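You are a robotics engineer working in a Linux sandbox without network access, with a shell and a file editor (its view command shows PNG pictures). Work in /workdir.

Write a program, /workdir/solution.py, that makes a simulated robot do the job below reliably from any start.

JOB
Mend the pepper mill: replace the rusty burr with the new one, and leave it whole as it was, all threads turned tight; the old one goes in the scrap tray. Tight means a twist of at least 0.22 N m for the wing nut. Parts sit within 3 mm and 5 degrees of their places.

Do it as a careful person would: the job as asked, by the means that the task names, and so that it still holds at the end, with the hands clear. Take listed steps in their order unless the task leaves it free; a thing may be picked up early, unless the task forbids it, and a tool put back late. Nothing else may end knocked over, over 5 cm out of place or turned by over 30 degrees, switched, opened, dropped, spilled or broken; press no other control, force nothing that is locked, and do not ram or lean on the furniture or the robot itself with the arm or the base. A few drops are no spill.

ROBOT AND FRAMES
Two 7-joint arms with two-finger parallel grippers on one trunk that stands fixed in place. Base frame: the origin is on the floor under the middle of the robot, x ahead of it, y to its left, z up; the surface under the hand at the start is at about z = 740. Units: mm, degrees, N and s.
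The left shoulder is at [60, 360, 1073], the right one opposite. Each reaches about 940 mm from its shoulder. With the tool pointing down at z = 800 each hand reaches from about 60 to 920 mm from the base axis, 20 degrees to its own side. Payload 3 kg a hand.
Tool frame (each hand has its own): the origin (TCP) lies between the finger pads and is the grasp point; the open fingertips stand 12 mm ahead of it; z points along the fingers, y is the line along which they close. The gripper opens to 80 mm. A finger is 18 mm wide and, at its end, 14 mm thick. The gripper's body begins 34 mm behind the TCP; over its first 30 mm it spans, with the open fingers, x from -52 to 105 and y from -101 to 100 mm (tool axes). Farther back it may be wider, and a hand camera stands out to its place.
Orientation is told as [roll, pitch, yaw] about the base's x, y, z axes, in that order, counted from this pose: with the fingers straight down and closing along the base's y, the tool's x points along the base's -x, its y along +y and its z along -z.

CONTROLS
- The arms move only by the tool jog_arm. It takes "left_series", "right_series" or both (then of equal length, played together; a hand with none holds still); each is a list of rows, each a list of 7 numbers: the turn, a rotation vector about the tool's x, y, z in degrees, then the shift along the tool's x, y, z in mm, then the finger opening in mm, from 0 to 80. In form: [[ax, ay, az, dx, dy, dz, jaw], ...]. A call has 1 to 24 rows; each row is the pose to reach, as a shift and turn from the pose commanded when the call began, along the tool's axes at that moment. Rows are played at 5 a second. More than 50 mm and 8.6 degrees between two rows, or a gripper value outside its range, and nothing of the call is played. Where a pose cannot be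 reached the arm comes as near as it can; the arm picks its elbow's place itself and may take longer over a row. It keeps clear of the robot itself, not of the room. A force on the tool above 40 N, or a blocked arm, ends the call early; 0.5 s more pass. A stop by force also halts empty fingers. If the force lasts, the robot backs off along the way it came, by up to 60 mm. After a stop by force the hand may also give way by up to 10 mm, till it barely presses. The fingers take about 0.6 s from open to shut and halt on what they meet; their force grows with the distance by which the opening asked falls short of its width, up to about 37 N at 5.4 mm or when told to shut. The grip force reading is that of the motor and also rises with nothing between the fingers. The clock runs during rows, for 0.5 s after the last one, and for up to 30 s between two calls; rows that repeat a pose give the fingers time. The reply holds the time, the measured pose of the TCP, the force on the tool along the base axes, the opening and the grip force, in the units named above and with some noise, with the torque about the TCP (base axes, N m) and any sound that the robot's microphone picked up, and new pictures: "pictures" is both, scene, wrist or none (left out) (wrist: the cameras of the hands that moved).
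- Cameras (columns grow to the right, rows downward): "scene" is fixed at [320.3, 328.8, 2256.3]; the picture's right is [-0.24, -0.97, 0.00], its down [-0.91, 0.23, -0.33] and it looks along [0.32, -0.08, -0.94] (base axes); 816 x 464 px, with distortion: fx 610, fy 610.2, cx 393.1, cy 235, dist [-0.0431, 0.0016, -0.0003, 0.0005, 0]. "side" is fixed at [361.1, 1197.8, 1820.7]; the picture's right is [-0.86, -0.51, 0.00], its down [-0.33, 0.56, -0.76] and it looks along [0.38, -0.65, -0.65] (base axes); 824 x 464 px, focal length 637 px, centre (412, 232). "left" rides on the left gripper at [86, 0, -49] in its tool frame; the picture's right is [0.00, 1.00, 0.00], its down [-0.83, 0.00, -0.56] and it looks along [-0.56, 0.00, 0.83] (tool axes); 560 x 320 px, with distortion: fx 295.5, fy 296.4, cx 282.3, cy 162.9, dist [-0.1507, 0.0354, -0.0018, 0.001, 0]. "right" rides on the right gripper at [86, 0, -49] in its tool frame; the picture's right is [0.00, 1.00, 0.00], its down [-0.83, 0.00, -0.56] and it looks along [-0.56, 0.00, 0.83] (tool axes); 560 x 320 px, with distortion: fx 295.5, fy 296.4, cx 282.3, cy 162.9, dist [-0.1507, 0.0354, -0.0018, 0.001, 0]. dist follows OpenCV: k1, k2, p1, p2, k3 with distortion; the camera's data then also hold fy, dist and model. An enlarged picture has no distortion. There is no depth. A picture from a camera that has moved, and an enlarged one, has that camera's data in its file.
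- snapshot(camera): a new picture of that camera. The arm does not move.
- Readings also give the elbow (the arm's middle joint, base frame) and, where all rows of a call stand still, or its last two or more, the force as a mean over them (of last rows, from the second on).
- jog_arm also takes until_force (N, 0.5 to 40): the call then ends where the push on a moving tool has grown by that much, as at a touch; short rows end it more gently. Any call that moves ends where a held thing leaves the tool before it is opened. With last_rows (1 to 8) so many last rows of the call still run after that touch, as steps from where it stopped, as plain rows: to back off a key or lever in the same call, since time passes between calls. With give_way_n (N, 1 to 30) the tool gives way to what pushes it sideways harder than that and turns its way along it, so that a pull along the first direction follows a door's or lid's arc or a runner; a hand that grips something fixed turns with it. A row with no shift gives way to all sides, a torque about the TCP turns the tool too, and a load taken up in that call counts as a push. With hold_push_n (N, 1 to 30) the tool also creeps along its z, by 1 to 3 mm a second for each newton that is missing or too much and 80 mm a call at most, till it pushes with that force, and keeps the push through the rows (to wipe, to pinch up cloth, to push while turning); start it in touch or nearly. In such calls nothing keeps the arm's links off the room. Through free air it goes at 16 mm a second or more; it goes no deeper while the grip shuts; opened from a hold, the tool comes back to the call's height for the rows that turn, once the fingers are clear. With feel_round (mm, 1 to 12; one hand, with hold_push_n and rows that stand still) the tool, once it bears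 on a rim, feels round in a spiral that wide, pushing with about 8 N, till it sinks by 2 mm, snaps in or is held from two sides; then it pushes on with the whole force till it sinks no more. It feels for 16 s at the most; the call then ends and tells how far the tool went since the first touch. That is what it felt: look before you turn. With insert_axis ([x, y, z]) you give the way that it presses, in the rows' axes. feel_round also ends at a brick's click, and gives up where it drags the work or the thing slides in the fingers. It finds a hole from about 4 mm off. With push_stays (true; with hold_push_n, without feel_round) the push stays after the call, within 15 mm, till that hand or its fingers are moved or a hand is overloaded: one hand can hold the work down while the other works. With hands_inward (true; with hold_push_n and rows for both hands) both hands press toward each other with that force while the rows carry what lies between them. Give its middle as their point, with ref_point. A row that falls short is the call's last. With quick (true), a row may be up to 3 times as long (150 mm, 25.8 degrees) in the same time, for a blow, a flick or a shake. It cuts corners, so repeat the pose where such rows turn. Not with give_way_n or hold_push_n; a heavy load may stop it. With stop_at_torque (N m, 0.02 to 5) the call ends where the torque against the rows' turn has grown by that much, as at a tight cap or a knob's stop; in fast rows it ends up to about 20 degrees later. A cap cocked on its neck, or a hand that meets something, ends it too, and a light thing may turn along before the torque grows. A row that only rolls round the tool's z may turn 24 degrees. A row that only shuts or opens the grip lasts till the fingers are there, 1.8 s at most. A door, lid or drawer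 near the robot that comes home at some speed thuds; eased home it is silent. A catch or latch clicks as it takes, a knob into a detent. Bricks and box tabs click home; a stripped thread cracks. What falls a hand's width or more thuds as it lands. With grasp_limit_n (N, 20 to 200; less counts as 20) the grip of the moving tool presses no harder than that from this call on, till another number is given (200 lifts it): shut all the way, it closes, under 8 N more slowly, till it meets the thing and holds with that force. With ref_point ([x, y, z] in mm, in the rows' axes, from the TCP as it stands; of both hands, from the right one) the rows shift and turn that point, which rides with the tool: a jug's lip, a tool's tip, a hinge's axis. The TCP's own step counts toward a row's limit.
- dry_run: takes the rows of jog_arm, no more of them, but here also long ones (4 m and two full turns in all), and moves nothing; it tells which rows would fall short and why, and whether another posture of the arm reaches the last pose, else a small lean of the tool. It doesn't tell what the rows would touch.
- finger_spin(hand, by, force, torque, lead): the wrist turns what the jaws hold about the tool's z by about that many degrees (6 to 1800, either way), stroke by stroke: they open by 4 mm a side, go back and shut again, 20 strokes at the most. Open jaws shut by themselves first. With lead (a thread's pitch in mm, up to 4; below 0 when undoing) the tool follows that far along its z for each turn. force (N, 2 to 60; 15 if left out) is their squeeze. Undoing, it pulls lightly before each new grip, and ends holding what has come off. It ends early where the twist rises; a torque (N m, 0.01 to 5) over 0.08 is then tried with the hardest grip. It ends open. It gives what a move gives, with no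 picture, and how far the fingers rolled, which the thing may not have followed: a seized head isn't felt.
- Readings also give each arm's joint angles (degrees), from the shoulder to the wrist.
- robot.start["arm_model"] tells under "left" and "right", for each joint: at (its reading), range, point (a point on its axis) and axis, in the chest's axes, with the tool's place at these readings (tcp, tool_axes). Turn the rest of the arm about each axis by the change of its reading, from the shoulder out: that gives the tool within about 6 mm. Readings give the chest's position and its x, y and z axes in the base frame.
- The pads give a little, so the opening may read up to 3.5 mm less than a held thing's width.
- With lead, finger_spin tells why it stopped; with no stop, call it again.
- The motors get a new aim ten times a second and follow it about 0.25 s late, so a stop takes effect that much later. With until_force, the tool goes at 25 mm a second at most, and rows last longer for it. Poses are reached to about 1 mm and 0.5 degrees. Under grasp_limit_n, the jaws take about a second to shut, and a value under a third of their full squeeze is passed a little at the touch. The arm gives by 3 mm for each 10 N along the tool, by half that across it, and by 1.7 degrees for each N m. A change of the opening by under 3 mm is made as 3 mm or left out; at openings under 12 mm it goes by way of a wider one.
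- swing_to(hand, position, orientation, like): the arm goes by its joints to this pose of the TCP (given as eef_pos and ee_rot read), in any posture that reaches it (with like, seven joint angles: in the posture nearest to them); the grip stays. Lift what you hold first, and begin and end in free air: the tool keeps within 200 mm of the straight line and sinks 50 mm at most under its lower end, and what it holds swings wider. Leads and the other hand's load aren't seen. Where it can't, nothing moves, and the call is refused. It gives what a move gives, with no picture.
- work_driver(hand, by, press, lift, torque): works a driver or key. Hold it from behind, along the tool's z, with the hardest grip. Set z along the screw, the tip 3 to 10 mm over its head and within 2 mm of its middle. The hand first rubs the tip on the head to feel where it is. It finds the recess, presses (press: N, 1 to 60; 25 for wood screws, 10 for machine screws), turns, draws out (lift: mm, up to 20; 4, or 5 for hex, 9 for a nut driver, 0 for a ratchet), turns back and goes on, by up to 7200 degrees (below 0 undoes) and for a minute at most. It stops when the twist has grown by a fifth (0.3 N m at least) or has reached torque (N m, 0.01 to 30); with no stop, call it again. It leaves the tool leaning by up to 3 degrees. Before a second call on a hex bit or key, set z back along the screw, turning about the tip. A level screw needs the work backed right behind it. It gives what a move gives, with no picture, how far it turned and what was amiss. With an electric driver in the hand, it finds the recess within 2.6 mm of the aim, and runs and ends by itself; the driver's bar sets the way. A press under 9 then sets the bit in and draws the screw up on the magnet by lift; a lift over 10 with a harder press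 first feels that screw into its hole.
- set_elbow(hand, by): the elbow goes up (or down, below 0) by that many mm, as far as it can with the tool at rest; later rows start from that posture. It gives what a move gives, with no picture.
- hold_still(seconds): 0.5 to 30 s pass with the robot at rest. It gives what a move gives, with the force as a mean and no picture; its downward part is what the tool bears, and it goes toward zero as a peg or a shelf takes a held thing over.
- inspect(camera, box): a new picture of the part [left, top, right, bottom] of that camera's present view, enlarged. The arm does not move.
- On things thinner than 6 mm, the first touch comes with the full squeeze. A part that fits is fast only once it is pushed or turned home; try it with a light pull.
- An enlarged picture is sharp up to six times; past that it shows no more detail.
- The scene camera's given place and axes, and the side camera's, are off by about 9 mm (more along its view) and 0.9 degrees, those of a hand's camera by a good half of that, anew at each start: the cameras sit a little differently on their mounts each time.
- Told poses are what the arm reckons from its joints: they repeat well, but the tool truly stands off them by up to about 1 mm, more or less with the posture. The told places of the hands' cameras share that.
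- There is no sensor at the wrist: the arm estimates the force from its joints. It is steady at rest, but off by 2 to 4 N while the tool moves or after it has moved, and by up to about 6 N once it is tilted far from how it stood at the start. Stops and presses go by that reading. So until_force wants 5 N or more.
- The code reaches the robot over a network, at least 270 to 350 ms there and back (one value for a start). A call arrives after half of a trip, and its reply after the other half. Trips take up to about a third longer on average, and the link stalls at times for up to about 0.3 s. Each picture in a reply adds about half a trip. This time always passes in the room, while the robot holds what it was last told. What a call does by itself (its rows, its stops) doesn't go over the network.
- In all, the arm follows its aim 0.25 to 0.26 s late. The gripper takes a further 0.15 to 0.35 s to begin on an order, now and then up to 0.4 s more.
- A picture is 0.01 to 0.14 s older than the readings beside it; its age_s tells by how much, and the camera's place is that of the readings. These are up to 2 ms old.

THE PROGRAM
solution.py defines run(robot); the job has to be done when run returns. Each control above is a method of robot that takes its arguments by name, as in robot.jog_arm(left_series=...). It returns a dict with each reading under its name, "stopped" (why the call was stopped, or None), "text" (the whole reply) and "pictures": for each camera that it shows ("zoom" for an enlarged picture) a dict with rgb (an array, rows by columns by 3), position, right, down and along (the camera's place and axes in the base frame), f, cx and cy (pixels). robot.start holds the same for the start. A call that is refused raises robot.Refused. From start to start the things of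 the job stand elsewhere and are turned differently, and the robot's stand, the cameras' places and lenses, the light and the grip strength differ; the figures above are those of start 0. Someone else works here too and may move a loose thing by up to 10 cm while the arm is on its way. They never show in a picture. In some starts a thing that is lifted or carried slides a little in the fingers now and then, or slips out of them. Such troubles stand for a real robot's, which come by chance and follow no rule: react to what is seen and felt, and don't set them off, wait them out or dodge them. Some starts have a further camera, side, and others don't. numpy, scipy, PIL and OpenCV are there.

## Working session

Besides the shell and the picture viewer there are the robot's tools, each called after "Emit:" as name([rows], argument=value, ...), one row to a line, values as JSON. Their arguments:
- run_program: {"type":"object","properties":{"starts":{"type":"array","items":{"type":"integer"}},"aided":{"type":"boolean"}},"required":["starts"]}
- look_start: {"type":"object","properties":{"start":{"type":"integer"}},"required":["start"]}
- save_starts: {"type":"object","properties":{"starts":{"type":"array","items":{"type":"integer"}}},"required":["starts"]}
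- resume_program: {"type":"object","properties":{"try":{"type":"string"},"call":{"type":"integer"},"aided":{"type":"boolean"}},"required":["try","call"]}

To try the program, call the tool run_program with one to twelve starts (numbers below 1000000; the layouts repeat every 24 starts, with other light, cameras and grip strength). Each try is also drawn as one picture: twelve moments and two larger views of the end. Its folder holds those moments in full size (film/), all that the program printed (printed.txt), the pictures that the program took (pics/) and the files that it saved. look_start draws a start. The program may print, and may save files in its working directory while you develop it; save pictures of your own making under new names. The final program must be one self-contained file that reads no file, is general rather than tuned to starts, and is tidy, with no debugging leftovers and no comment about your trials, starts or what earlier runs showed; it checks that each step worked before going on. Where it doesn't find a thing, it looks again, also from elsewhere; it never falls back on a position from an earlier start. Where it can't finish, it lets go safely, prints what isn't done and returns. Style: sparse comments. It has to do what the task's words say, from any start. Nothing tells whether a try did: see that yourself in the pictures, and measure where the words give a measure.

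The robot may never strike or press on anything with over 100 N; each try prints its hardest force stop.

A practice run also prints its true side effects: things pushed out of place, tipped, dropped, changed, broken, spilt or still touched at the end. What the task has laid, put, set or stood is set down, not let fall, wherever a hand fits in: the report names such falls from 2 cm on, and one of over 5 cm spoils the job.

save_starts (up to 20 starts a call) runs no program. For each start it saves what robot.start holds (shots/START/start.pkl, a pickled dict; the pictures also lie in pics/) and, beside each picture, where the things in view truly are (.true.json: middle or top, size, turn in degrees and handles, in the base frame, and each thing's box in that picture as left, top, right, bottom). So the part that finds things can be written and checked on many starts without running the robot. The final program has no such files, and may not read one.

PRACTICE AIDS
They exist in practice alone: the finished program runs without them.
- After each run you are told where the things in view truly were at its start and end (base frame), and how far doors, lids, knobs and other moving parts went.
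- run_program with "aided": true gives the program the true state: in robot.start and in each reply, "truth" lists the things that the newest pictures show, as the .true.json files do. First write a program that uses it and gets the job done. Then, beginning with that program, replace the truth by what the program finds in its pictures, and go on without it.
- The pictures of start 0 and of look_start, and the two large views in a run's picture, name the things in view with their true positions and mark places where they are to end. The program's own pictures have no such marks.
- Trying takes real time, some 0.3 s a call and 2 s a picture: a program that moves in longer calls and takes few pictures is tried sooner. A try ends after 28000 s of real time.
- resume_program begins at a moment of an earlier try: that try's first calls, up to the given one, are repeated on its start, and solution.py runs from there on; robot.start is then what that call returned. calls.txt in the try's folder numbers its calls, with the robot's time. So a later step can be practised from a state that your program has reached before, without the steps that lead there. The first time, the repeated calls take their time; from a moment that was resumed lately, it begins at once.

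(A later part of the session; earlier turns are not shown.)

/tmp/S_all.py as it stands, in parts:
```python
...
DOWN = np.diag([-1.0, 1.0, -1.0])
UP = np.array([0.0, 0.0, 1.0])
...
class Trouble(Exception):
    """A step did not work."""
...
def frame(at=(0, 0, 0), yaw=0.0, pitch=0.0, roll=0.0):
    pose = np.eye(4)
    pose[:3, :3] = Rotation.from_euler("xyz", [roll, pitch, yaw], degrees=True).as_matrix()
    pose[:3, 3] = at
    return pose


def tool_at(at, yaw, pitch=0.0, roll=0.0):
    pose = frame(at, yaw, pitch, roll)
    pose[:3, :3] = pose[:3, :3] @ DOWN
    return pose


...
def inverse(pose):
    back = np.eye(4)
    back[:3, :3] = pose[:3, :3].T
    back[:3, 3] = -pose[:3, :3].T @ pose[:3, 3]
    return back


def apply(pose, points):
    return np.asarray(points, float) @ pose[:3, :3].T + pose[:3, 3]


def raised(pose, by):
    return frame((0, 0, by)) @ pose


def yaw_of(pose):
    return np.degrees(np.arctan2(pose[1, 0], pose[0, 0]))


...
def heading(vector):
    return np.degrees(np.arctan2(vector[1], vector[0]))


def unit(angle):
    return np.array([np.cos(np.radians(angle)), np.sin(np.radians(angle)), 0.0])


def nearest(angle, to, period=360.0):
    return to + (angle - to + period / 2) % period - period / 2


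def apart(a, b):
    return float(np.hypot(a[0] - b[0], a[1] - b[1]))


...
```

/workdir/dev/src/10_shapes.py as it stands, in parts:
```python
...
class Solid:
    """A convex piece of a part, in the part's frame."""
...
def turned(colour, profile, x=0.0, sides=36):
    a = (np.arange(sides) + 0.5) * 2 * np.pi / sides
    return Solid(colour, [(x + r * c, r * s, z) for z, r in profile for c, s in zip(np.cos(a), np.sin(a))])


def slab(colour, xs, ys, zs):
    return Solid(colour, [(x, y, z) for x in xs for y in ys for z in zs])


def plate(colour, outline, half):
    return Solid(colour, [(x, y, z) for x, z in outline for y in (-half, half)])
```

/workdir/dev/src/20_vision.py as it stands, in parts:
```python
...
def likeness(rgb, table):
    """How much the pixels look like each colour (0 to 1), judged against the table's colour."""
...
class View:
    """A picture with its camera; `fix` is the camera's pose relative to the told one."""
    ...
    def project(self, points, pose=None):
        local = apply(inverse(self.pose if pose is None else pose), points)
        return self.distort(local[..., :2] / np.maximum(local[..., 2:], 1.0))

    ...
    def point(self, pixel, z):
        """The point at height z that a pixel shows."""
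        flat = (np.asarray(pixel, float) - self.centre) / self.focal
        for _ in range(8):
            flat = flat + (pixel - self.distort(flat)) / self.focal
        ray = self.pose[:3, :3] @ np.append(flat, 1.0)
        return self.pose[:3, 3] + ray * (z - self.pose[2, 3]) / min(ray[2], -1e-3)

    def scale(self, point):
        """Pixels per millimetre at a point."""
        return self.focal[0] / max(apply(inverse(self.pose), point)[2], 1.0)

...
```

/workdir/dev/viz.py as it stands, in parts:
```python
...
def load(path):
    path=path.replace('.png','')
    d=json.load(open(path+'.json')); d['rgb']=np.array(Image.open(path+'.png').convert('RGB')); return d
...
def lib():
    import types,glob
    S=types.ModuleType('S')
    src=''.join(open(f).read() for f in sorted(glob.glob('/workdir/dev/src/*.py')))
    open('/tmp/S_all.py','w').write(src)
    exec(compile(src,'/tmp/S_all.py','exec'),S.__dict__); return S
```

View /tmp/m1.png

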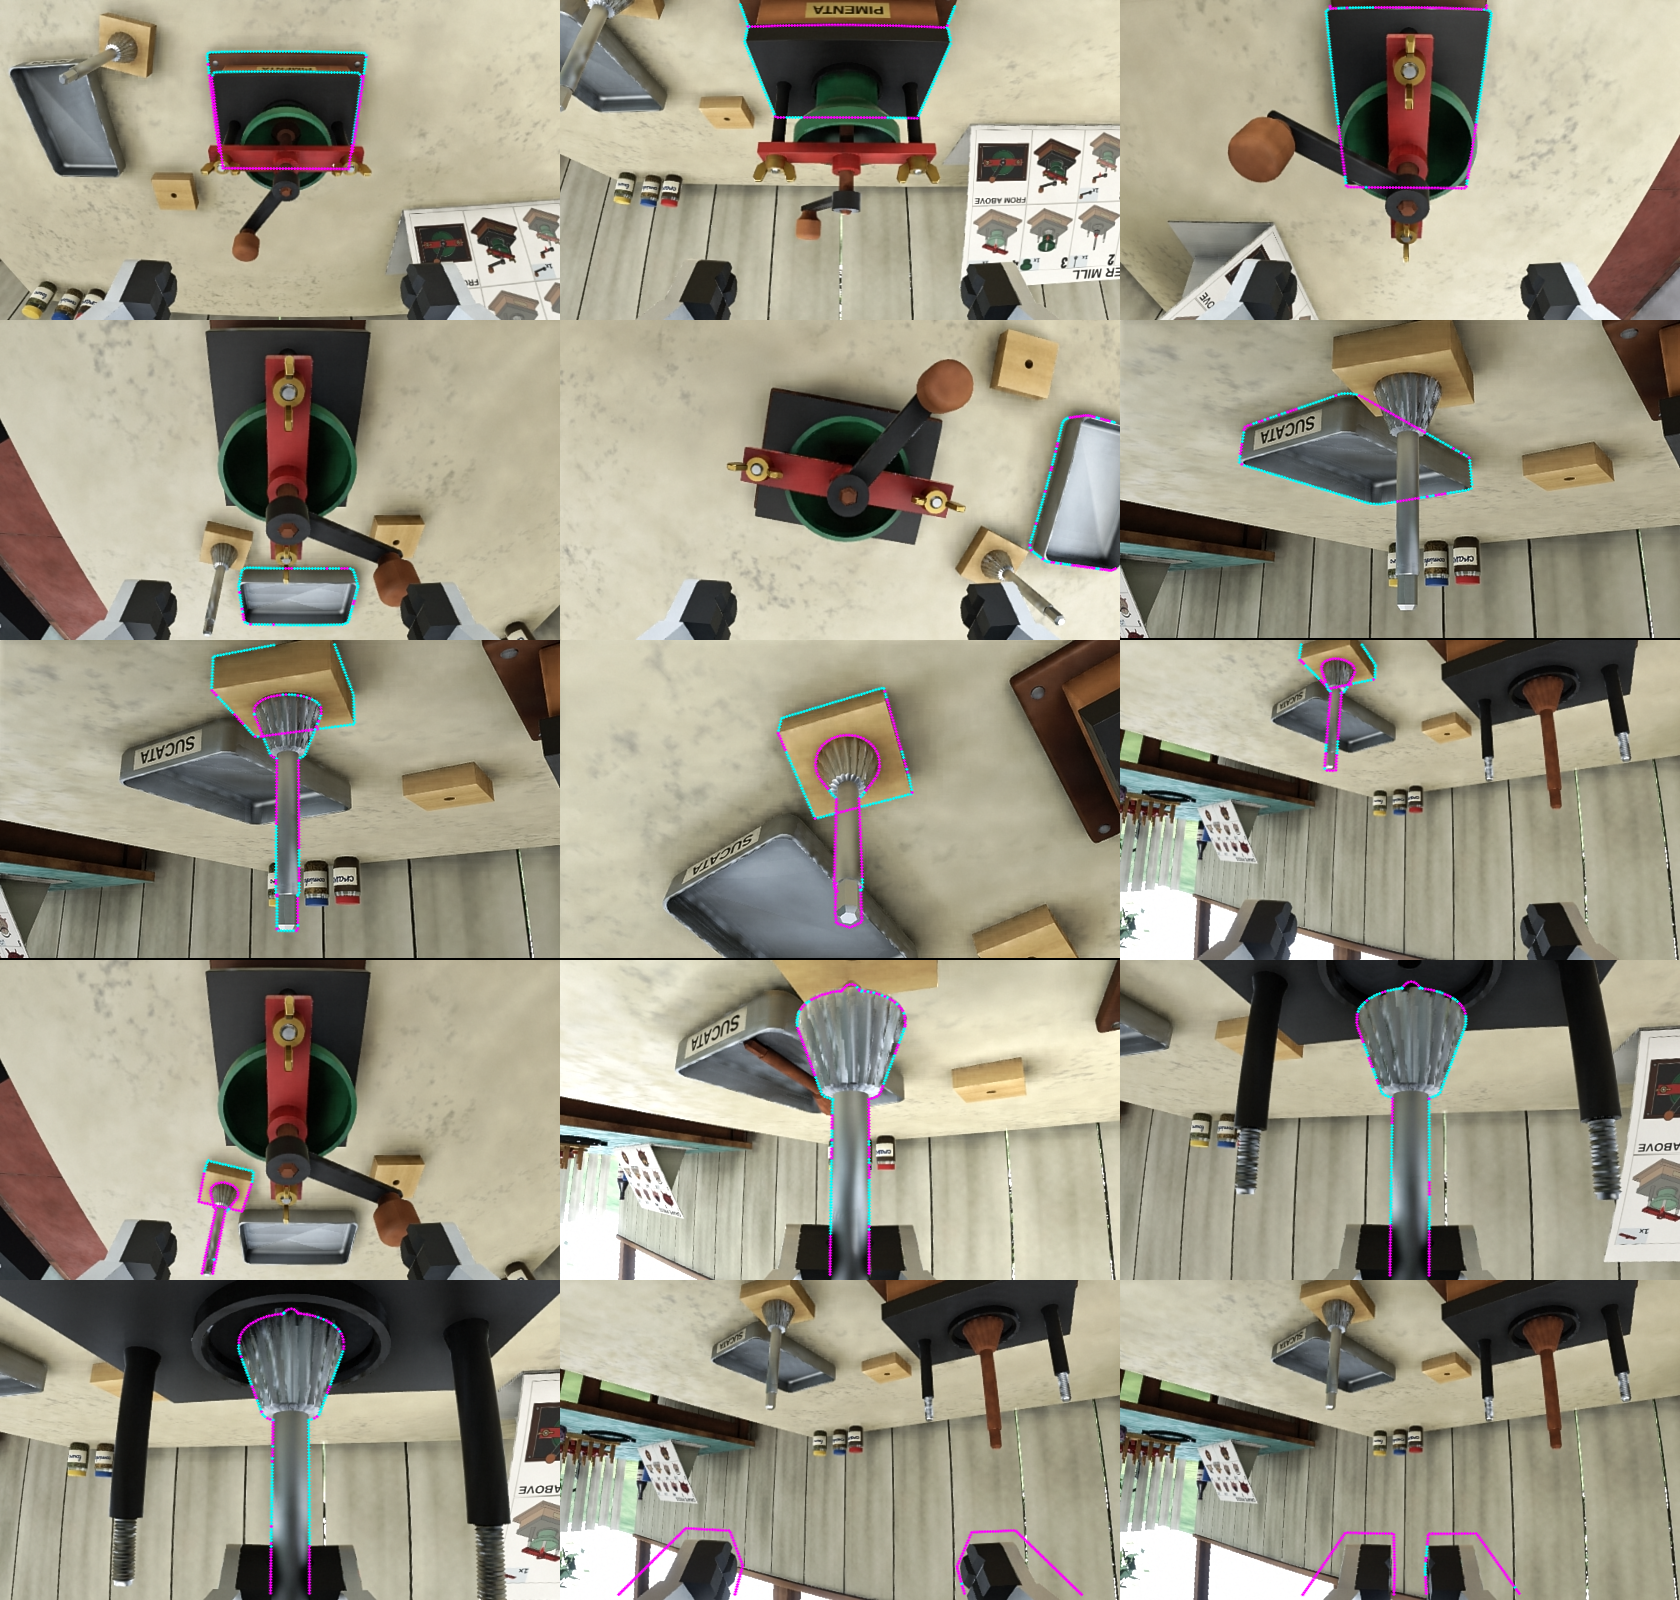

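```bash
cd /workdir; python - <<'E'
import json,glob
print([ [t['centre'][:2] for t in json.load(open(f'shots/{s}/pics/000_scene.true.json'))['things']+json.load(open(f'shots/{s}/pics/000_left.true.json'))['things'] if t['name']=='burr'][:1] for s in range(24)])
E
grep -h -i "dry\|fall short\|left the tool" -r runs/*/printed.txt | cut -c1-300 | sort | uniq -c | sort -rn | head -8
cat >> dev/src/10_shapes.py <<'E'

def burr_solids(colour):
    return [turned(colour, [(0, 2), (2.7, 4), (15, 4)]), turned(colour, [(15, 19), (17, 19), (41, 9.8)]),
            turned(colour, [(40, 6), (118, 6)]), turned(colour, [(118, 5.4), (136, 5.4)], sides=12)]


def fingers(gap):
    return [Solid(None, [(x, side * (gap / 2 + y), z) for z, half, back in ((12, 8, 14), (5, 9.5, 16), (-34, 10, 28))
                         for x in (-half, half) for y in (0.3, back)]) for side in (-1, 1)]


WING = [(6, 1), (15.8, 7.2), (18.4, 17.2), (16.2, 20.6), (11.1, 20.6), (7.1, 12)]
NUT = [turned("brass", [(0, 9), (11.1, 7.8)]), plate("brass", WING, 1.7), plate("brass", [(-x, z) for x, z in WING], 1.7)]
CRANK = [turned("black", [(0, 11.5), (13.8, 11.5)]), slab("black", (0, 81.5), (-6.8, 6.8), (0, 5)),
         turned("rust", [(10, 8), (15.6, 12.5), (29.6, 12.5), (32.6, 10.7)], x=74),
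         turned("black", [(5, 6.5), (10, 6.5)], x=74, sides=12)]
BRIDGE = [slab("red", (-74, 74), (-11.8, 11.8), (0, 9.9)), turned("red", [(9.9, 11.9), (22, 11.9)])]
HOPPER = [turned("green", [(0, 28), (30.3, 28)]), turned("green", [(30.3, 28), (50.2, 46), (63.8, 46)], sides=48)]
BLOCK = [slab("wood", (-32, 32), (-32, 32), (0, 20))]
TRAY = [Solid("grey", [(sx * (77 + r * np.cos(a)), sy * (47.5 + r * np.sin(a)), z) for z, r in ((0, 11), (27.6, 12.5))
                       for sx in (-1, 1) for sy in (-1, 1) for a in np.linspace(0, np.pi / 2, 5)])]
BASE = [slab("rust", (-98, 98), (-70, 70), (0, 11)), slab("black", (-80, 80), (-60, 60), (11, 68)),
        turned("black", [(68, 33.8), (74, 33.8)]),
        *[turned(colour, profile, x=x, sides=12) for x in (-60, 60)
          for colour, profile in (("black", [(68, 6), (132, 6)]), ("steel", [(132, 4), (156, 4)]))]]


def moved(solids, pose):
    return [Solid(solid.colour, apply(pose, solid.points)) for solid in solids]


def lattice(xs, ys, zs, step=9.0):
    axes = [np.linspace(a, b, int(np.ceil((b - a) / step)) + 1) for a, b in (xs, ys, zs)]
    return np.stack(np.meshgrid(*axes), axis=-1).reshape(-1, 3)


HAND = np.concatenate([lattice((-20, 20), (-101, 101), (-100, -34)), lattice((-52, -20), (-25, 25), (-100, -45)),
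                       lattice((20, 70), (-10, 10), (-90, -60)), lattice((68, 106), (-22, 22), (-90, -42)),
                       lattice((-45, 45), (-45, 45), (-210, -100), 12.0)])


def hand_points(gap):
    finger = np.concatenate([lattice((-9, 9), (0, 14), (0, 12), 7.0), lattice((-9, 9), (0, 22), (-34, 0), 7.0)])
    finger = finger + (0, gap / 2, 0)
    return np.concatenate([finger, finger * (1, -1, 1), HAND])


def clearance(points, obstacles):
    """The least distance from the points to the obstacles, counted up to 30 mm."""
    least = 30.0
    for solids, pose in obstacles:
        local = apply(inverse(pose), points)
        for solid in solids:
            near = local[np.all((local > solid.points.min(axis=0) - 30) & (local < solid.points.max(axis=0) + 30), axis=1)]
            if len(near):
                least = min(least, (near @ solid.planes[:, :3].T + solid.planes[:, 3]).max(axis=1).min())
    return least

E
cat >> dev/src/20_vision.py <<'E'

def silhouette(view, solids, pose, corner, shape):
    mask = np.zeros(shape, np.uint8)
    for solid in solids:
        if apply(inverse(view.pose) @ pose, solid.points)[:, 2].min() > 5:
            pixels = np.clip(view.project(apply(pose, solid.points)) - corner, -2000, 2000)
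            cv2.fillConvexPoly(mask, cv2.convexHull(np.round(pixels * 16).astype(np.int32)), 1, cv2.LINE_8, 4)
    return mask


def colour_mask(view, solids, known=()):
    """Where the picture has a part's colours, and where it is not taken up by the fingers or known things."""
    like = likeness(cv2.GaussianBlur(view.rgb, (0, 0), 0.7), view.table)
    mask = np.max([like[colour] for colour in {solid.colour for solid in solids}], axis=0) > 0.5
    taken = np.zeros(mask.shape, np.uint8)
    for group, pose in [*known, *view.fingers]:
        taken |= silhouette(view, group, pose, (0, 0), mask.shape)
    visible = cv2.dilate(taken, np.ones((5, 5), np.uint8)) == 0
    return mask & visible, visible


def overlap(view, solids, pose, mask, visible):
    """How well a part's silhouette covers the mask about it (0 to 1)."""
    pixels = view.project(apply(pose, np.concatenate([solid.points for solid in solids])))
    pad = 4 + 0.15 * np.ptp(pixels, axis=0).max()
    low = np.clip(pixels.min(axis=0) - pad, 0, view.size).astype(int)
    high = np.clip(pixels.max(axis=0) + pad, 0, view.size).astype(int)
    if np.any(high <= low):
        return 0.0
    window = np.s_[low[1]:high[1], low[0]:high[0]]
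    drawn = (silhouette(view, solids, pose, low, mask[window].shape) > 0) & visible[window]
    return (drawn & mask[window]).sum() / max((drawn | mask[window]).sum(), 1)


def sightings(view, solids, rests, known=(), step=15):
    """Poses that explain the patches of a part's colours, as (overlap, pose), the best first."""
    mask, visible = colour_mask(view, solids, known)
    corners = np.concatenate([solid.points for solid in solids])
    middle, length = (corners.min(axis=0) + corners.max(axis=0)) / 2, np.ptp(corners, axis=0).max()
    height = apply(rests[0], middle)[2]
    joined = cv2.morphologyEx(mask.astype(np.uint8), cv2.MORPH_CLOSE, np.ones((5, 5), np.uint8))
    count, labels, stats, centres = cv2.connectedComponentsWithStats(joined)
    found = []
    for k in range(1, count):
        spot = view.point(centres[k], height)
        extent = stats[k, 2:4].max() / view.scale(spot)
        if stats[k, 4] < 12 or not 0.25 * length < extent < 2.2 * length or not 300 < apart(spot, (0, 0)) < 1100:
            continue
        rows, columns = np.nonzero(labels == k)
        aim = view.point(np.array([columns.min() + columns.max(), rows.min() + rows.max()]) / 2, height)
        for rest in rests:
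            poses = []
            for yaw in range(0, 360, step):
                pose = frame(yaw=yaw) @ rest
                pose[:2, 3] += aim[:2] - apply(pose, middle)[:2]
                pixels = view.project(apply(pose, corners))
                pose[:2, 3] += (aim - view.point((pixels.min(axis=0) + pixels.max(axis=0)) / 2, height))[:2]
                poses.append((overlap(view, solids, pose, mask, visible), pose))
            found += sorted(poses, key=lambda entry: -entry[0])[:2]
    return sorted(found, key=lambda entry: -entry[0])

E
cat > dev/src/30_arm.py <<'E'

# ---------------------------------------------------------------- arms

class Slipped(Trouble):
    """The held part is no longer in the fingers."""


class Arm:
    def __init__(self, robot, side):
        self.robot, self.side, self.reply = robot, side, robot.start
        self.sign = 1 if side == "left" else -1
        model = robot.start["arm_model"][side]
        self.shoulder = np.add(robot.start["chest position"], model["point"][0])
        self.easy_joints = [float(angle) for angle in model["at"]]
        self.jaw, self.width = 80.0, None
        self.fix, self.tint = np.eye(4), None

    def read(self, name):
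        return np.array(self.reply[f"{self.side}_{name}"], float)

    @property
    def pose(self):
        roll, pitch, yaw = self.read("ee_rot")
        return tool_at(self.read("eef_pos"), yaw, pitch, roll)

    @property
    def at(self):
        return self.read("eef_pos")

    @property
    def gap(self):
        return float(self.read("finger_gap"))

    def bearing(self, point):
        return heading(np.asarray(point)[:2] - self.shoulder[:2])

    def angles(self, pose):
        """Roll, pitch and yaw, with the yaw unwound as the last joint's range requires."""
        roll, pitch, yaw = Rotation.from_matrix(pose[:3, :3] @ DOWN).as_euler("xyz", degrees=True)
        return np.array([roll, pitch, nearest(yaw, self.bearing(pose[:3, 3]) - 45 * self.sign)])

    def spare_reach(self, pose):
        flange = pose[:3, 3] - 207 * pose[:3, 2] - self.shoulder
        along = flange @ pose[:3, 2]
        return 719 - np.hypot(along, np.linalg.norm(flange - along * pose[:3, 2]) - 88)

    def reaches(self, pose):
        turn = self.sign * (self.angles(pose)[2] - self.bearing(pose[:3, 3]))
        return self.spare_reach(pose) > 3 and -197 < turn < 112 and apart(pose[:3, 3], self.shoulder) > 280

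    def drawn_in(self, pose):
        """The pose, drawn toward the shoulder as far as the arm's reach demands."""
        while self.spare_reach(pose) < 5 and apart(pose[:3, 3], self.shoulder) > 400:
            pose = frame(-2 * unit(self.bearing(pose[:3, 3]))) @ pose
        return pose

    def play(self, rows, **options):
        rows = [[float(value) for value in row] for row in rows]
        self.reply = self.robot.jog_arm(**{f"{self.side}_series": rows}, **options)
        self.jaw = rows[-1][6]
        stopped = self.reply["stopped"]
        if self.width is not None and self.jaw == 0:
            if stopped and "left the tool" in stopped:
                self.reply = self.robot.hold_still(seconds=0.8)
            if self.gap < 0.5 * self.width:
                self.width = None
                raise Slipped("a part slipped from the fingers")
        return stopped

    def shift(self, by, turn=0.0, pace=30.0, spin=8.0, rest=0, **options):
        """Go on from the commanded pose by a shift in base axes and a turn about the vertical."""
        back = self.pose[:3, :3].T
        step = np.concatenate([back @ UP * turn, back @ np.asarray(by, float)])
        count = int(np.ceil(max(np.linalg.norm(by) / pace, abs(turn) / spin, 1)))
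        rows = [[*step * min(k + 1, count) / count, self.jaw] for k in range(min(count + rest, 24))]
        return self.play(rows, **options)

    def move(self, goal, jaw=None, pace=42.0, rest=0, **options):
        """Go straight to a pose. Returns why the move was stopped, if it was."""
        jaw = self.jaw if jaw is None else jaw
        for _ in range(8):
            start = self.pose
            first, way = self.angles(start), goal[:3, 3] - start[:3, 3]
            turn = self.angles(goal) - first
            span = max(np.linalg.norm(way) / pace, np.linalg.norm(turn) / 8.0)
            legs = int(span // 19) + 1
            count = int(np.ceil(span / legs + (span > 1)))
            speeds = np.minimum(1.0, 0.5 + np.minimum(np.arange(count), np.arange(count)[::-1])) if count > 2 else np.ones(max(count, 1))
            rows = []
            for share in np.cumsum(speeds) / speeds.sum() / legs:
                roll, pitch, yaw = first + share * turn
                step = inverse(start) @ tool_at(start[:3, 3] + share * way, yaw, pitch, roll)
                rows.append([*Rotation.from_matrix(step[:3, :3]).as_rotvec(degrees=True), *step[:3, 3], jaw])
            stopped = self.play(rows + rows[-1:] * rest * (legs == 1), **options)
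            if stopped or legs == 1:
                return stopped
        return None

    def miss(self, goal):
        error = inverse(goal) @ self.pose
        return np.linalg.norm(error[:3, 3]), np.degrees(Rotation.from_matrix(error[:3, :3]).magnitude())

    def go(self, goal, jaw=None, pace=42.0):
        """Move through free air and make sure of arriving."""
        for _ in range(2):
            stopped = self.move(goal, jaw, pace)
            far, turned_off = self.miss(goal)
            if far < 5 and turned_off < 3:
                return
            if stopped and "short" not in stopped:
                raise Trouble(f"the {self.side} hand was stopped on its way: {stopped}")
        roll, pitch, yaw = self.angles(goal)
        try:
            self.reply = self.robot.swing_to(hand=self.side, position=goal[:3, 3].tolist(),
                                             orientation=[roll, pitch, nearest(yaw, 0.0)], like=self.easy_joints)
        except self.robot.Refused as refusal:
            raise Trouble(f"the {self.side} hand cannot get to {goal[:3, 3].round()}") from refusal

    def settle(self, goal):
        for _ in range(3):
            far, turned_off = self.miss(goal)
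            if far < 0.45 and turned_off < 0.25:
                break
            self.move(goal, rest=1)

    def travel(self, goal, jaw=None, height=990.0):
        """Go to a pose by way of a height that clears everything on the table."""
        if apart(self.at, goal[:3, 3]) > 25 or self.miss(goal)[1] > 20:
            if self.at[2] < height - 5:
                self.go(self.drawn_in(raised(self.pose, height - self.at[2])))
            if goal[2, 3] < height - 5:
                self.go(self.drawn_in(raised(goal, height - goal[2, 3])), jaw)
        self.go(goal, jaw)

    def set_jaw(self, opening):
        self.width = None
        self.play([[0, 0, 0, 0, 0, 0, opening]] * 2)

    def clasp(self, low, high):
        """Shut the fingers and tell whether they hold something of the expected width."""
        self.set_jaw(0.0)
        if low < self.gap < high:
            self.width = self.gap
        return self.width is not None

    def look(self):
        self.reply = self.robot.snapshot(camera=self.side)
        view = View(self.reply["pictures"][self.side], self.fix, self.tint)
        view.fingers = [(fingers(self.gap), self.pose)]
        return view

    def aimed_at(self, point, yaw, pitch, distance):
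        """The tool pose from which the hand's camera has a point in the middle of its picture."""
        sight = np.array([86.0, 0.0, -49.0]) + distance * np.array([-0.56, 0.0, 0.83])
        return self.drawn_in(tool_at(point - tool_at((0, 0, 0), yaw, pitch)[:3, :3] @ sight, yaw, pitch))

E
cat > dev/t_sight.py <<'E'
import sys; sys.path.insert(0,'dev')
from viz import *; S=lib(); import glob,time,pickle
np.set_printoptions(precision=1,suppress=True,linewidth=200)
TOP=S.moved(S.BRIDGE,S.frame((0,0,132)))+S.moved(S.HOPPER,S.frame((0,0,68)))
R=[S.frame((0,0,740))]
for s in sorted(glob.glob('shots/*'),key=lambda s:int(s.split('/')[1])):
    d=pickle.load(open(s+'/start.pkl','rb')); v=S.View(d['pictures']['scene'],np.eye(4)); t=time.time()
    tb=[t['centre'][:2] for t in json.load(open(s+'/pics/000_scene.true.json'))['things'] if t['name']=='burr']
    out=[]
    for M,n in ((TOP,2),(S.TRAY,2),(S.BLOCK,3)):
        f=S.sightings(v,M,R); u=[]
        for o,p in f:
            if all(S.apart(p[:3,3],q[:3,3])>30 for _,q in u): u.append((o,p))
        out.append(' '.join('%.2f(%d,%d,%d)'%(o,p[0,3],p[1,3],S.yaw_of(p)) for o,p in u[:n]))
    print(s[6:],' | '.join(out),tb,'%.1fs'%(time.time()-t))
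E
python dev/t_sight.py
```

```text
[[[716.0, -80.0]], [[701.0, -22.0]], [[637.0, -27.0]], [[681.0, -22.0]], [[662.0, -29.0]], [[751.0, -54.0]], [[671.0, -23.0]], [[661.0, -56.0]], [[700.0, -9.0]], [[664.0, 42.0]], [[643.0, -37.0]], [[788.0, -58.0]], [[788.0, -50.0]], [[670.0, 64.0]], [[654.0, -29.0]], [[637.0, 38.0]], [[776.0, -53.0]], [[666.0, 15.0]], [[669.0, -46.0]], [[642.0, -38.0]], [[689.0, -30.0]], [[709.0, -69.0]], [[636.0, -21.0]], [[732.0, -52.0]]]
      1 right [900, -40, 870] [0, 0, 0] right hand would fall short: row 1 (row 1: the arm is stretched; short by 111.0 mm and 0.0 degrees; no clear posture reaches the last pose from here)
      1 right [800, 60, 890] [0, 0, 0] right hand would fall short: row 1 (row 1: the arm is stretched; short by 57.0 mm and 0.0 degrees; no clear posture reaches the last pose from here)
      1 right [800, 120, 960] [0, 0, 0] right hand would fall short: row 1 (row 1: the arm is stretched; short by 100.0 mm and 0.0 degrees; no clear posture reaches the last pose from here)
      1 right [800, 120, 880] [0, 0, 0] right hand would fall short: row 1 (row 1: the arm is stretched; short by 96.0 mm and 0.0 degrees; no clear posture reaches the last pose from here)
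      1 left [900, -40, 870] [0, 0, 0] left hand would fall short: row 1 (row 1: the arm is stretched; short by 139.0 mm and 0.0 degrees; no clear posture reaches the last pose from here)
      1 left [820, -195, 900] [0, 0, 0] left hand would fall short: row 1 (row 1: the arm is stretched; short by 155.0 mm and 0.0 degrees; no clear posture reaches the last pose from here)
      1 left [820, -195, 800] [0, 0, 0] left hand would fall short: row 1 (row 1: the arm is stretched; short by 161.0 mm and 0.0 degrees; no clear posture reaches the last pose from here)
      1 left [788, -58, 950] [0, 0, 0] left hand would fall short: row 1 (row 1: the arm is stretched; short by 41.0 mm and 0.0 degrees; no clear posture reaches the last pose from here; it does with the tool turned by [-21.0, -21.0, 0.0] degrees about the base axes)
0 0.64(772,129,89) 0.06(958,390,15) | 0.89(793,-185,0) 0.43(791,124,89) | 0.71(920,-49,75) 0.52(690,-70,59) 0.20(727,118,45) [[716.0, -80.0]] 0.4s
1 0.65(800,126,89) | 0.60(141,-387,59) 0.39(804,135,59) | 0.77(954,-52,0) 0.56(703,-11,75) 0.09(736,49,15) [[701.0, -22.0]] 0.4s
2 0.65(810,127,89) | 0.88(833,-184,0) 0.33(796,118,119) | 0.93(962,-54,0) 0.76(649,-20,0) 0.06(851,187,15) [[637.0, -27.0]] 0.4s
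3 0.66(796,121,89) 0.22(666,774,29) | 0.40(823,115,89) 0.37(792,128,105) | 0.90(946,-58,0) 0.66(679,-18,15) 0.20(752,107,45) [[681.0, -22.0]] 0.4s
4 0.64(817,121,89) | 0.31(844,118,105) 0.31(309,-707,89) | 0.87(971,-61,0) 0.64(684,-28,59) 0.06(855,178,0) [[662.0, -29.0]] 0.3s
5 0.66(794,131,89) 0.06(1004,347,29) | 0.92(814,-173,0) 0.41(804,132,89) | 0.84(942,-44,0) 0.62(748,-35,75) 0.05(811,190,15) [[751.0, -54.0]] 0.4s
6 0.66(785,113,89) 0.08(991,138,15) | 0.89(806,-195,0) 0.46(315,26,89) | 0.90(936,-66,0) 0.71(658,-27,0) 0.15(734,115,45) [[671.0, -23.0]] 0.4s
7 0.69(818,136,89) 0.24(739,787,0) | 0.40(816,146,105) 0.21(845,45,89) | 0.85(974,-41,0) 0.60(680,-37,15) 0.21(771,125,45) [[661.0, -56.0]] 0.4s
8 0.63(804,121,89) | 0.91(833,-199,0) 0.39(812,127,59) | 0.84(963,-61,0) 0.60(710,-10,59) 0.15(761,106,45) [[700.0, -9.0]] 0.3s
9 0.64(801,114,89) | 0.92(821,-203,0) 0.32(807,121,75) | 0.88(952,-67,0) 0.69(666,37,59) 0.11(745,113,45) [[664.0, 42.0]] 0.3s
10 0.61(791,113,89) 0.08(915,385,165) | 0.83(815,-202,0) 0.38(801,113,45) | 0.81(943,-67,0) 0.43(650,-32,15) 0.14(633,-71,59) [[643.0, -37.0]] 0.4s
11 0.60(798,124,89) 0.07(1017,346,15) | 0.91(820,-189,0) 0.62(515,-485,89) | 0.84(952,-51,0) 0.66(788,-50,59) 0.05(812,178,29) [[788.0, -58.0]] 0.3s
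12 0.67(813,135,89) 0.06(899,428,15) | 0.92(839,-174,0) 0.67(467,255,75) | 0.89(968,-40,0) 0.69(806,-28,29) 0.17(769,129,45) [[788.0, -50.0]] 0.4s
13 0.64(792,130,89) 0.09(1068,134,0) | 0.94(809,-183,0) 0.66(329,34,59) | 0.92(942,-51,0) 0.71(661,76,75) 0.04(818,212,59) [[670.0, 64.0]] 0.4s
14 0.58(786,123,89) 0.04(1005,298,15) | 0.92(799,-199,0) 0.35(792,118,89) | 0.79(931,-62,0) 0.60(635,-27,59) 0.06(775,28,29) [[654.0, -29.0]] 0.3s
15 0.65(813,106,89) 0.24(727,804,0) | 0.88(823,-204,0) 0.39(812,109,105) | 0.88(958,-78,0) 0.64(647,30,0) 0.06(885,37,45) [[637.0, 38.0]] 0.4s
16 0.65(807,140,89) 0.08(944,388,0) | 0.89(837,-171,0) 0.40(809,141,59) | 0.85(964,-36,0) 0.63(787,-30,75) 0.15(762,114,45) [[776.0, -53.0]] 0.3s
17 0.57(781,121,89) | 0.92(809,-186,0) 0.46(422,-245,150) | 0.74(937,-49,0) 0.48(655,22,15) [[666.0, 15.0]] 0.3s
18 0.68(798,136,89) | 0.89(817,-167,0) 0.38(794,132,105) | 0.85(947,-39,0) 0.65(669,-24,0) 0.04(865,210,15) [[669.0, -46.0]] 0.4s
19 0.67(794,113,89) 0.12(675,802,135) | 0.38(791,121,105) 0.38(824,109,89) | 0.91(950,-69,0) 0.69(636,-46,59) 0.19(815,-672,45) [[642.0, -38.0]] 0.5s
20 0.67(809,120,89) 0.09(1021,278,15) | 0.91(834,-190,0) 0.40(814,121,89) | 0.85(963,-57,0) 0.59(702,-29,59) 0.05(848,43,75) [[689.0, -30.0]] 0.4s
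21 0.65(819,128,89) 0.09(1073,136,15) | 0.92(837,-185,0) 0.37(812,139,105) | 0.94(971,-53,0) 0.61(724,-56,29) 0.14(750,114,29) [[709.0, -69.0]] 0.4s
22 0.61(808,116,89) 0.04(992,372,15) | 0.92(835,-201,0) 0.40(819,114,89) | 0.88(964,-66,0) 0.60(650,-26,0) 0.19(784,-615,45) [[636.0, -21.0]] 0.3s
23 0.68(804,124,89) 0.09(921,238,15) | 0.88(823,-190,0) 0.42(830,130,89) | 0.86(957,-56,0) 0.63(735,-47,0) 0.17(736,104,15) [[732.0, -52.0]] 0.4s
24 0.67(812,129,89) 0.09(988,381,15) | 0.38(809,129,75) 0.20(842,222,15) | 0.86(964,-46,0) 0.64(730,-67,75) 0.05(878,67,0) [[716.0, -80.0]] 0.4s
25 0.65(801,115,89) | 0.93(828,-197,0) 0.13(885,55,150) | 0.88(957,-62,0) 0.67(705,-24,75) 0.16(757,106,45) [[701.0, -22.0]] 0.3s
101 0.65(790,145,89) 0.08(989,353,15) | 0.90(804,-156,0) 0.18(853,78,0) | 0.86(936,-31,0) 0.66(740,-21,59) 0.15(741,121,45) [[751.0, -54.0]] 0.3s
202 0.28(798,62,59) 0.23(827,116,59) | 0.85(814,-211,0) | 0.88(944,-81,0) 0.62(637,-53,15) 0.04(855,6,0) [[643.0, -37.0]] 0.3s
1003 0.61(808,132,89) 0.07(987,385,0) | 0.94(834,-179,0) 0.37(808,146,59) | 0.91(965,-45,0) 0.63(655,-23,59) 0.04(743,128,45) [[642.0, -38.0]] 0.4s
5004 0.55(797,134,89) | 0.55(809,-146,135) 0.41(804,113,89) | 0.81(946,-53,0) 0.64(784,-36,15) 0.04(803,133,45) [[788.0, -50.0]] 0.3s
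77777 0.65(800,127,89) | 0.89(826,-182,0) 0.60(572,479,59) | 0.86(954,-48,0) 0.59(669,26,29) 0.05(830,194,15) [[666.0, 15.0]] 0.4s
123456 0.64(818,123,89) 0.07(1011,390,15) | 0.92(844,-188,0) 0.41(834,127,89) | 0.93(975,-53,0) 0.72(738,-76,75) 0.06(842,184,75) [[716.0, -80.0]] 0.4s
```

```bash
cd /workdir; ls; ls dev dev/src; cat dev/src/00_head.py dev/src/10_shapes.py
```

```text
dev
pics
runs
shots
show.py
solution.py
start0
dev:
cal0.py
cal1.py
cal2.py
cal3.py
cal4.py
colstat.py
dims.py
fix0.npy
lib.py
mont.py
src
t_sight.py
viz.py

dev/src:
00_head.py
10_shapes.py
20_vision.py
30_arm.py
"""Replace the rusty burr of a pepper mill with the new one and put the mill together again."""
import cv2
import numpy as np
from scipy.spatial import ConvexHull
from scipy.spatial.transform import Rotation
from scipy.special import expit

DOWN = np.diag([-1.0, 1.0, -1.0])
UP = np.array([0.0, 0.0, 1.0])
TABLE = 740.0


class Trouble(Exception):
    """A step did not work."""


# ---------------------------------------------------------------- frames

def frame(at=(0, 0, 0), yaw=0.0, pitch=0.0, roll=0.0):
    pose = np.eye(4)
    pose[:3, :3] = Rotation.from_euler("xyz", [roll, pitch, yaw], degrees=True).as_matrix()
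    pose[:3, 3] = at
    return pose


def tool_at(at, yaw, pitch=0.0, roll=0.0):
    pose = frame(at, yaw, pitch, roll)
    pose[:3, :3] = pose[:3, :3] @ DOWN
    return pose


def nudge(step):
    """The pose of a shift (mm) and a rotation vector (degrees)."""
    pose = np.eye(4)
    pose[:3, :3] = Rotation.from_rotvec(step[3:], degrees=True).as_matrix()
    pose[:3, 3] = step[:3]
    return pose


def inverse(pose):
    back = np.eye(4)
    back[:3, :3] = pose[:3, :3].T
    back[:3, 3] = -pose[:3, :3].T @ pose[:3, 3]
    return back


def apply(pose, points):
    return np.asarray(points, float) @ pose[:3, :3].T + pose[:3, 3]


def raised(pose, by):
    return frame((0, 0, by)) @ pose


def yaw_of(pose):
    return np.degrees(np.arctan2(pose[1, 0], pose[0, 0]))


def tilt_of(pose):
    return np.degrees(np.arccos(np.clip(pose[2, 2], -1, 1)))


def heading(vector):
    return np.degrees(np.arctan2(vector[1], vector[0]))


def unit(angle):
    return np.array([np.cos(np.radians(angle)), np.sin(np.radians(angle)), 0.0])


def nearest(angle, to, period=360.0):
    return to + (angle - to + period / 2) % period - period / 2


def apart(a, b):
    return float(np.hypot(a[0] - b[0], a[1] - b[1]))


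# ---------------------------------------------------------------- shapes

class Solid:
    """A convex piece of a part, in the part's frame."""

    def __init__(self, colour, points):
        hull = ConvexHull(points)
        self.colour = colour
        self.points = hull.points[hull.vertices]
        self.planes = np.unique(hull.equations.round(5), axis=0)

    def met_at(self, eye, ends):
        """Where the rays from the eye enter the solid (1 at their ends), or infinity."""
        rate = (ends - eye) @ self.planes[:, :3].T
        with np.errstate(divide="ignore", invalid="ignore"):
            t = -(self.planes[:, :3] @ eye + self.planes[:, 3]) / rate
        enter = np.where(rate < 0, t, -np.inf).max(axis=1)
        leave = np.where(rate >= 0, t, np.inf).min(axis=1)
        return np.where((enter < leave) & (leave > 0), enter, np.inf)


def turned(colour, profile, x=0.0, sides=36):
    a = (np.arange(sides) + 0.5) * 2 * np.pi / sides
    return Solid(colour, [(x + r * c, r * s, z) for z, r in profile for c, s in zip(np.cos(a), np.sin(a))])


def slab(colour, xs, ys, zs):
    return Solid(colour, [(x, y, z) for x in xs for y in ys for z in zs])


def plate(colour, outline, half):
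    return Solid(colour, [(x, y, z) for x, z in outline for y in (-half, half)])


def burr_solids(colour):
    return [turned(colour, [(0, 2), (2.7, 4), (15, 4)]), turned(colour, [(15, 19), (17, 19), (41, 9.8)]),
            turned(colour, [(40, 6), (118, 6)]), turned(colour, [(118, 5.4), (136, 5.4)], sides=12)]


def fingers(gap):
    return [Solid(None, [(x, side * (gap / 2 + y), z) for z, half, back in ((12, 8, 14), (5, 9.5, 16), (-34, 10, 28))
                         for x in (-half, half) for y in (0.3, back)]) for side in (-1, 1)]


WING = [(6, 1), (15.8, 7.2), (18.4, 17.2), (16.2, 20.6), (11.1, 20.6), (7.1, 12)]
NUT = [turned("brass", [(0, 9), (11.1, 7.8)]), plate("brass", WING, 1.7), plate("brass", [(-x, z) for x, z in WING], 1.7)]
CRANK = [turned("black", [(0, 11.5), (13.8, 11.5)]), slab("black", (0, 81.5), (-6.8, 6.8), (0, 5)),
         turned("rust", [(10, 8), (15.6, 12.5), (29.6, 12.5), (32.6, 10.7)], x=74),
         turned("black", [(5, 6.5), (10, 6.5)], x=74, sides=12)]
BRIDGE = [slab("red", (-74, 74), (-11.8, 11.8), (0, 9.9)), turned("red", [(9.9, 11.9), (22, 11.9)])]
HOPPER = [turned("green", [(0, 28), (30.3, 28)]), turned("green", [(30.3, 28), (50.2, 46), (63.8, 46)], sides=48)]
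BLOCK = [slab("wood", (-32, 32), (-32, 32), (0, 20))]
TRAY = [Solid("grey", [(sx * (77 + r * np.cos(a)), sy * (47.5 + r * np.sin(a)), z) for z, r in ((0, 11), (27.6, 12.5))
                       for sx in (-1, 1) for sy in (-1, 1) for a in np.linspace(0, np.pi / 2, 5)])]
BASE = [slab("rust", (-98, 98), (-70, 70), (0, 11)), slab("black", (-80, 80), (-60, 60), (11, 68)),
        turned("black", [(68, 33.8), (74, 33.8)]),
        *[turned(colour, profile, x=x, sides=12) for x in (-60, 60)
          for colour, profile in (("black", [(68, 6), (132, 6)]), ("steel", [(132, 4), (156, 4)]))]]


def moved(solids, pose):
    return [Solid(solid.colour, apply(pose, solid.points)) for solid in solids]


def lattice(xs, ys, zs, step=9.0):
    axes = [np.linspace(a, b, int(np.ceil((b - a) / step)) + 1) for a, b in (xs, ys, zs)]
    return np.stack(np.meshgrid(*axes), axis=-1).reshape(-1, 3)


HAND = np.concatenate([lattice((-20, 20), (-101, 101), (-100, -34)), lattice((-52, -20), (-25, 25), (-100, -45)),
                       lattice((20, 70), (-10, 10), (-90, -60)), lattice((68, 106), (-22, 22), (-90, -42)),
                       lattice((-45, 45), (-45, 45), (-210, -100), 12.0)])


def hand_points(gap):
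    finger = np.concatenate([lattice((-9, 9), (0, 14), (0, 12), 7.0), lattice((-9, 9), (0, 22), (-34, 0), 7.0)])
    finger = finger + (0, gap / 2, 0)
    return np.concatenate([finger, finger * (1, -1, 1), HAND])


def clearance(points, obstacles):
    """The least distance from the points to the obstacles, counted up to 30 mm."""
    least = 30.0
    for solids, pose in obstacles:
        local = apply(inverse(pose), points)
        for solid in solids:
            near = local[np.all((local > solid.points.min(axis=0) - 30) & (local < solid.points.max(axis=0) + 30), axis=1)]
            if len(near):
                least = min(least, (near @ solid.planes[:, :3].T + solid.planes[:, 3]).max(axis=1).min())
    return least
```

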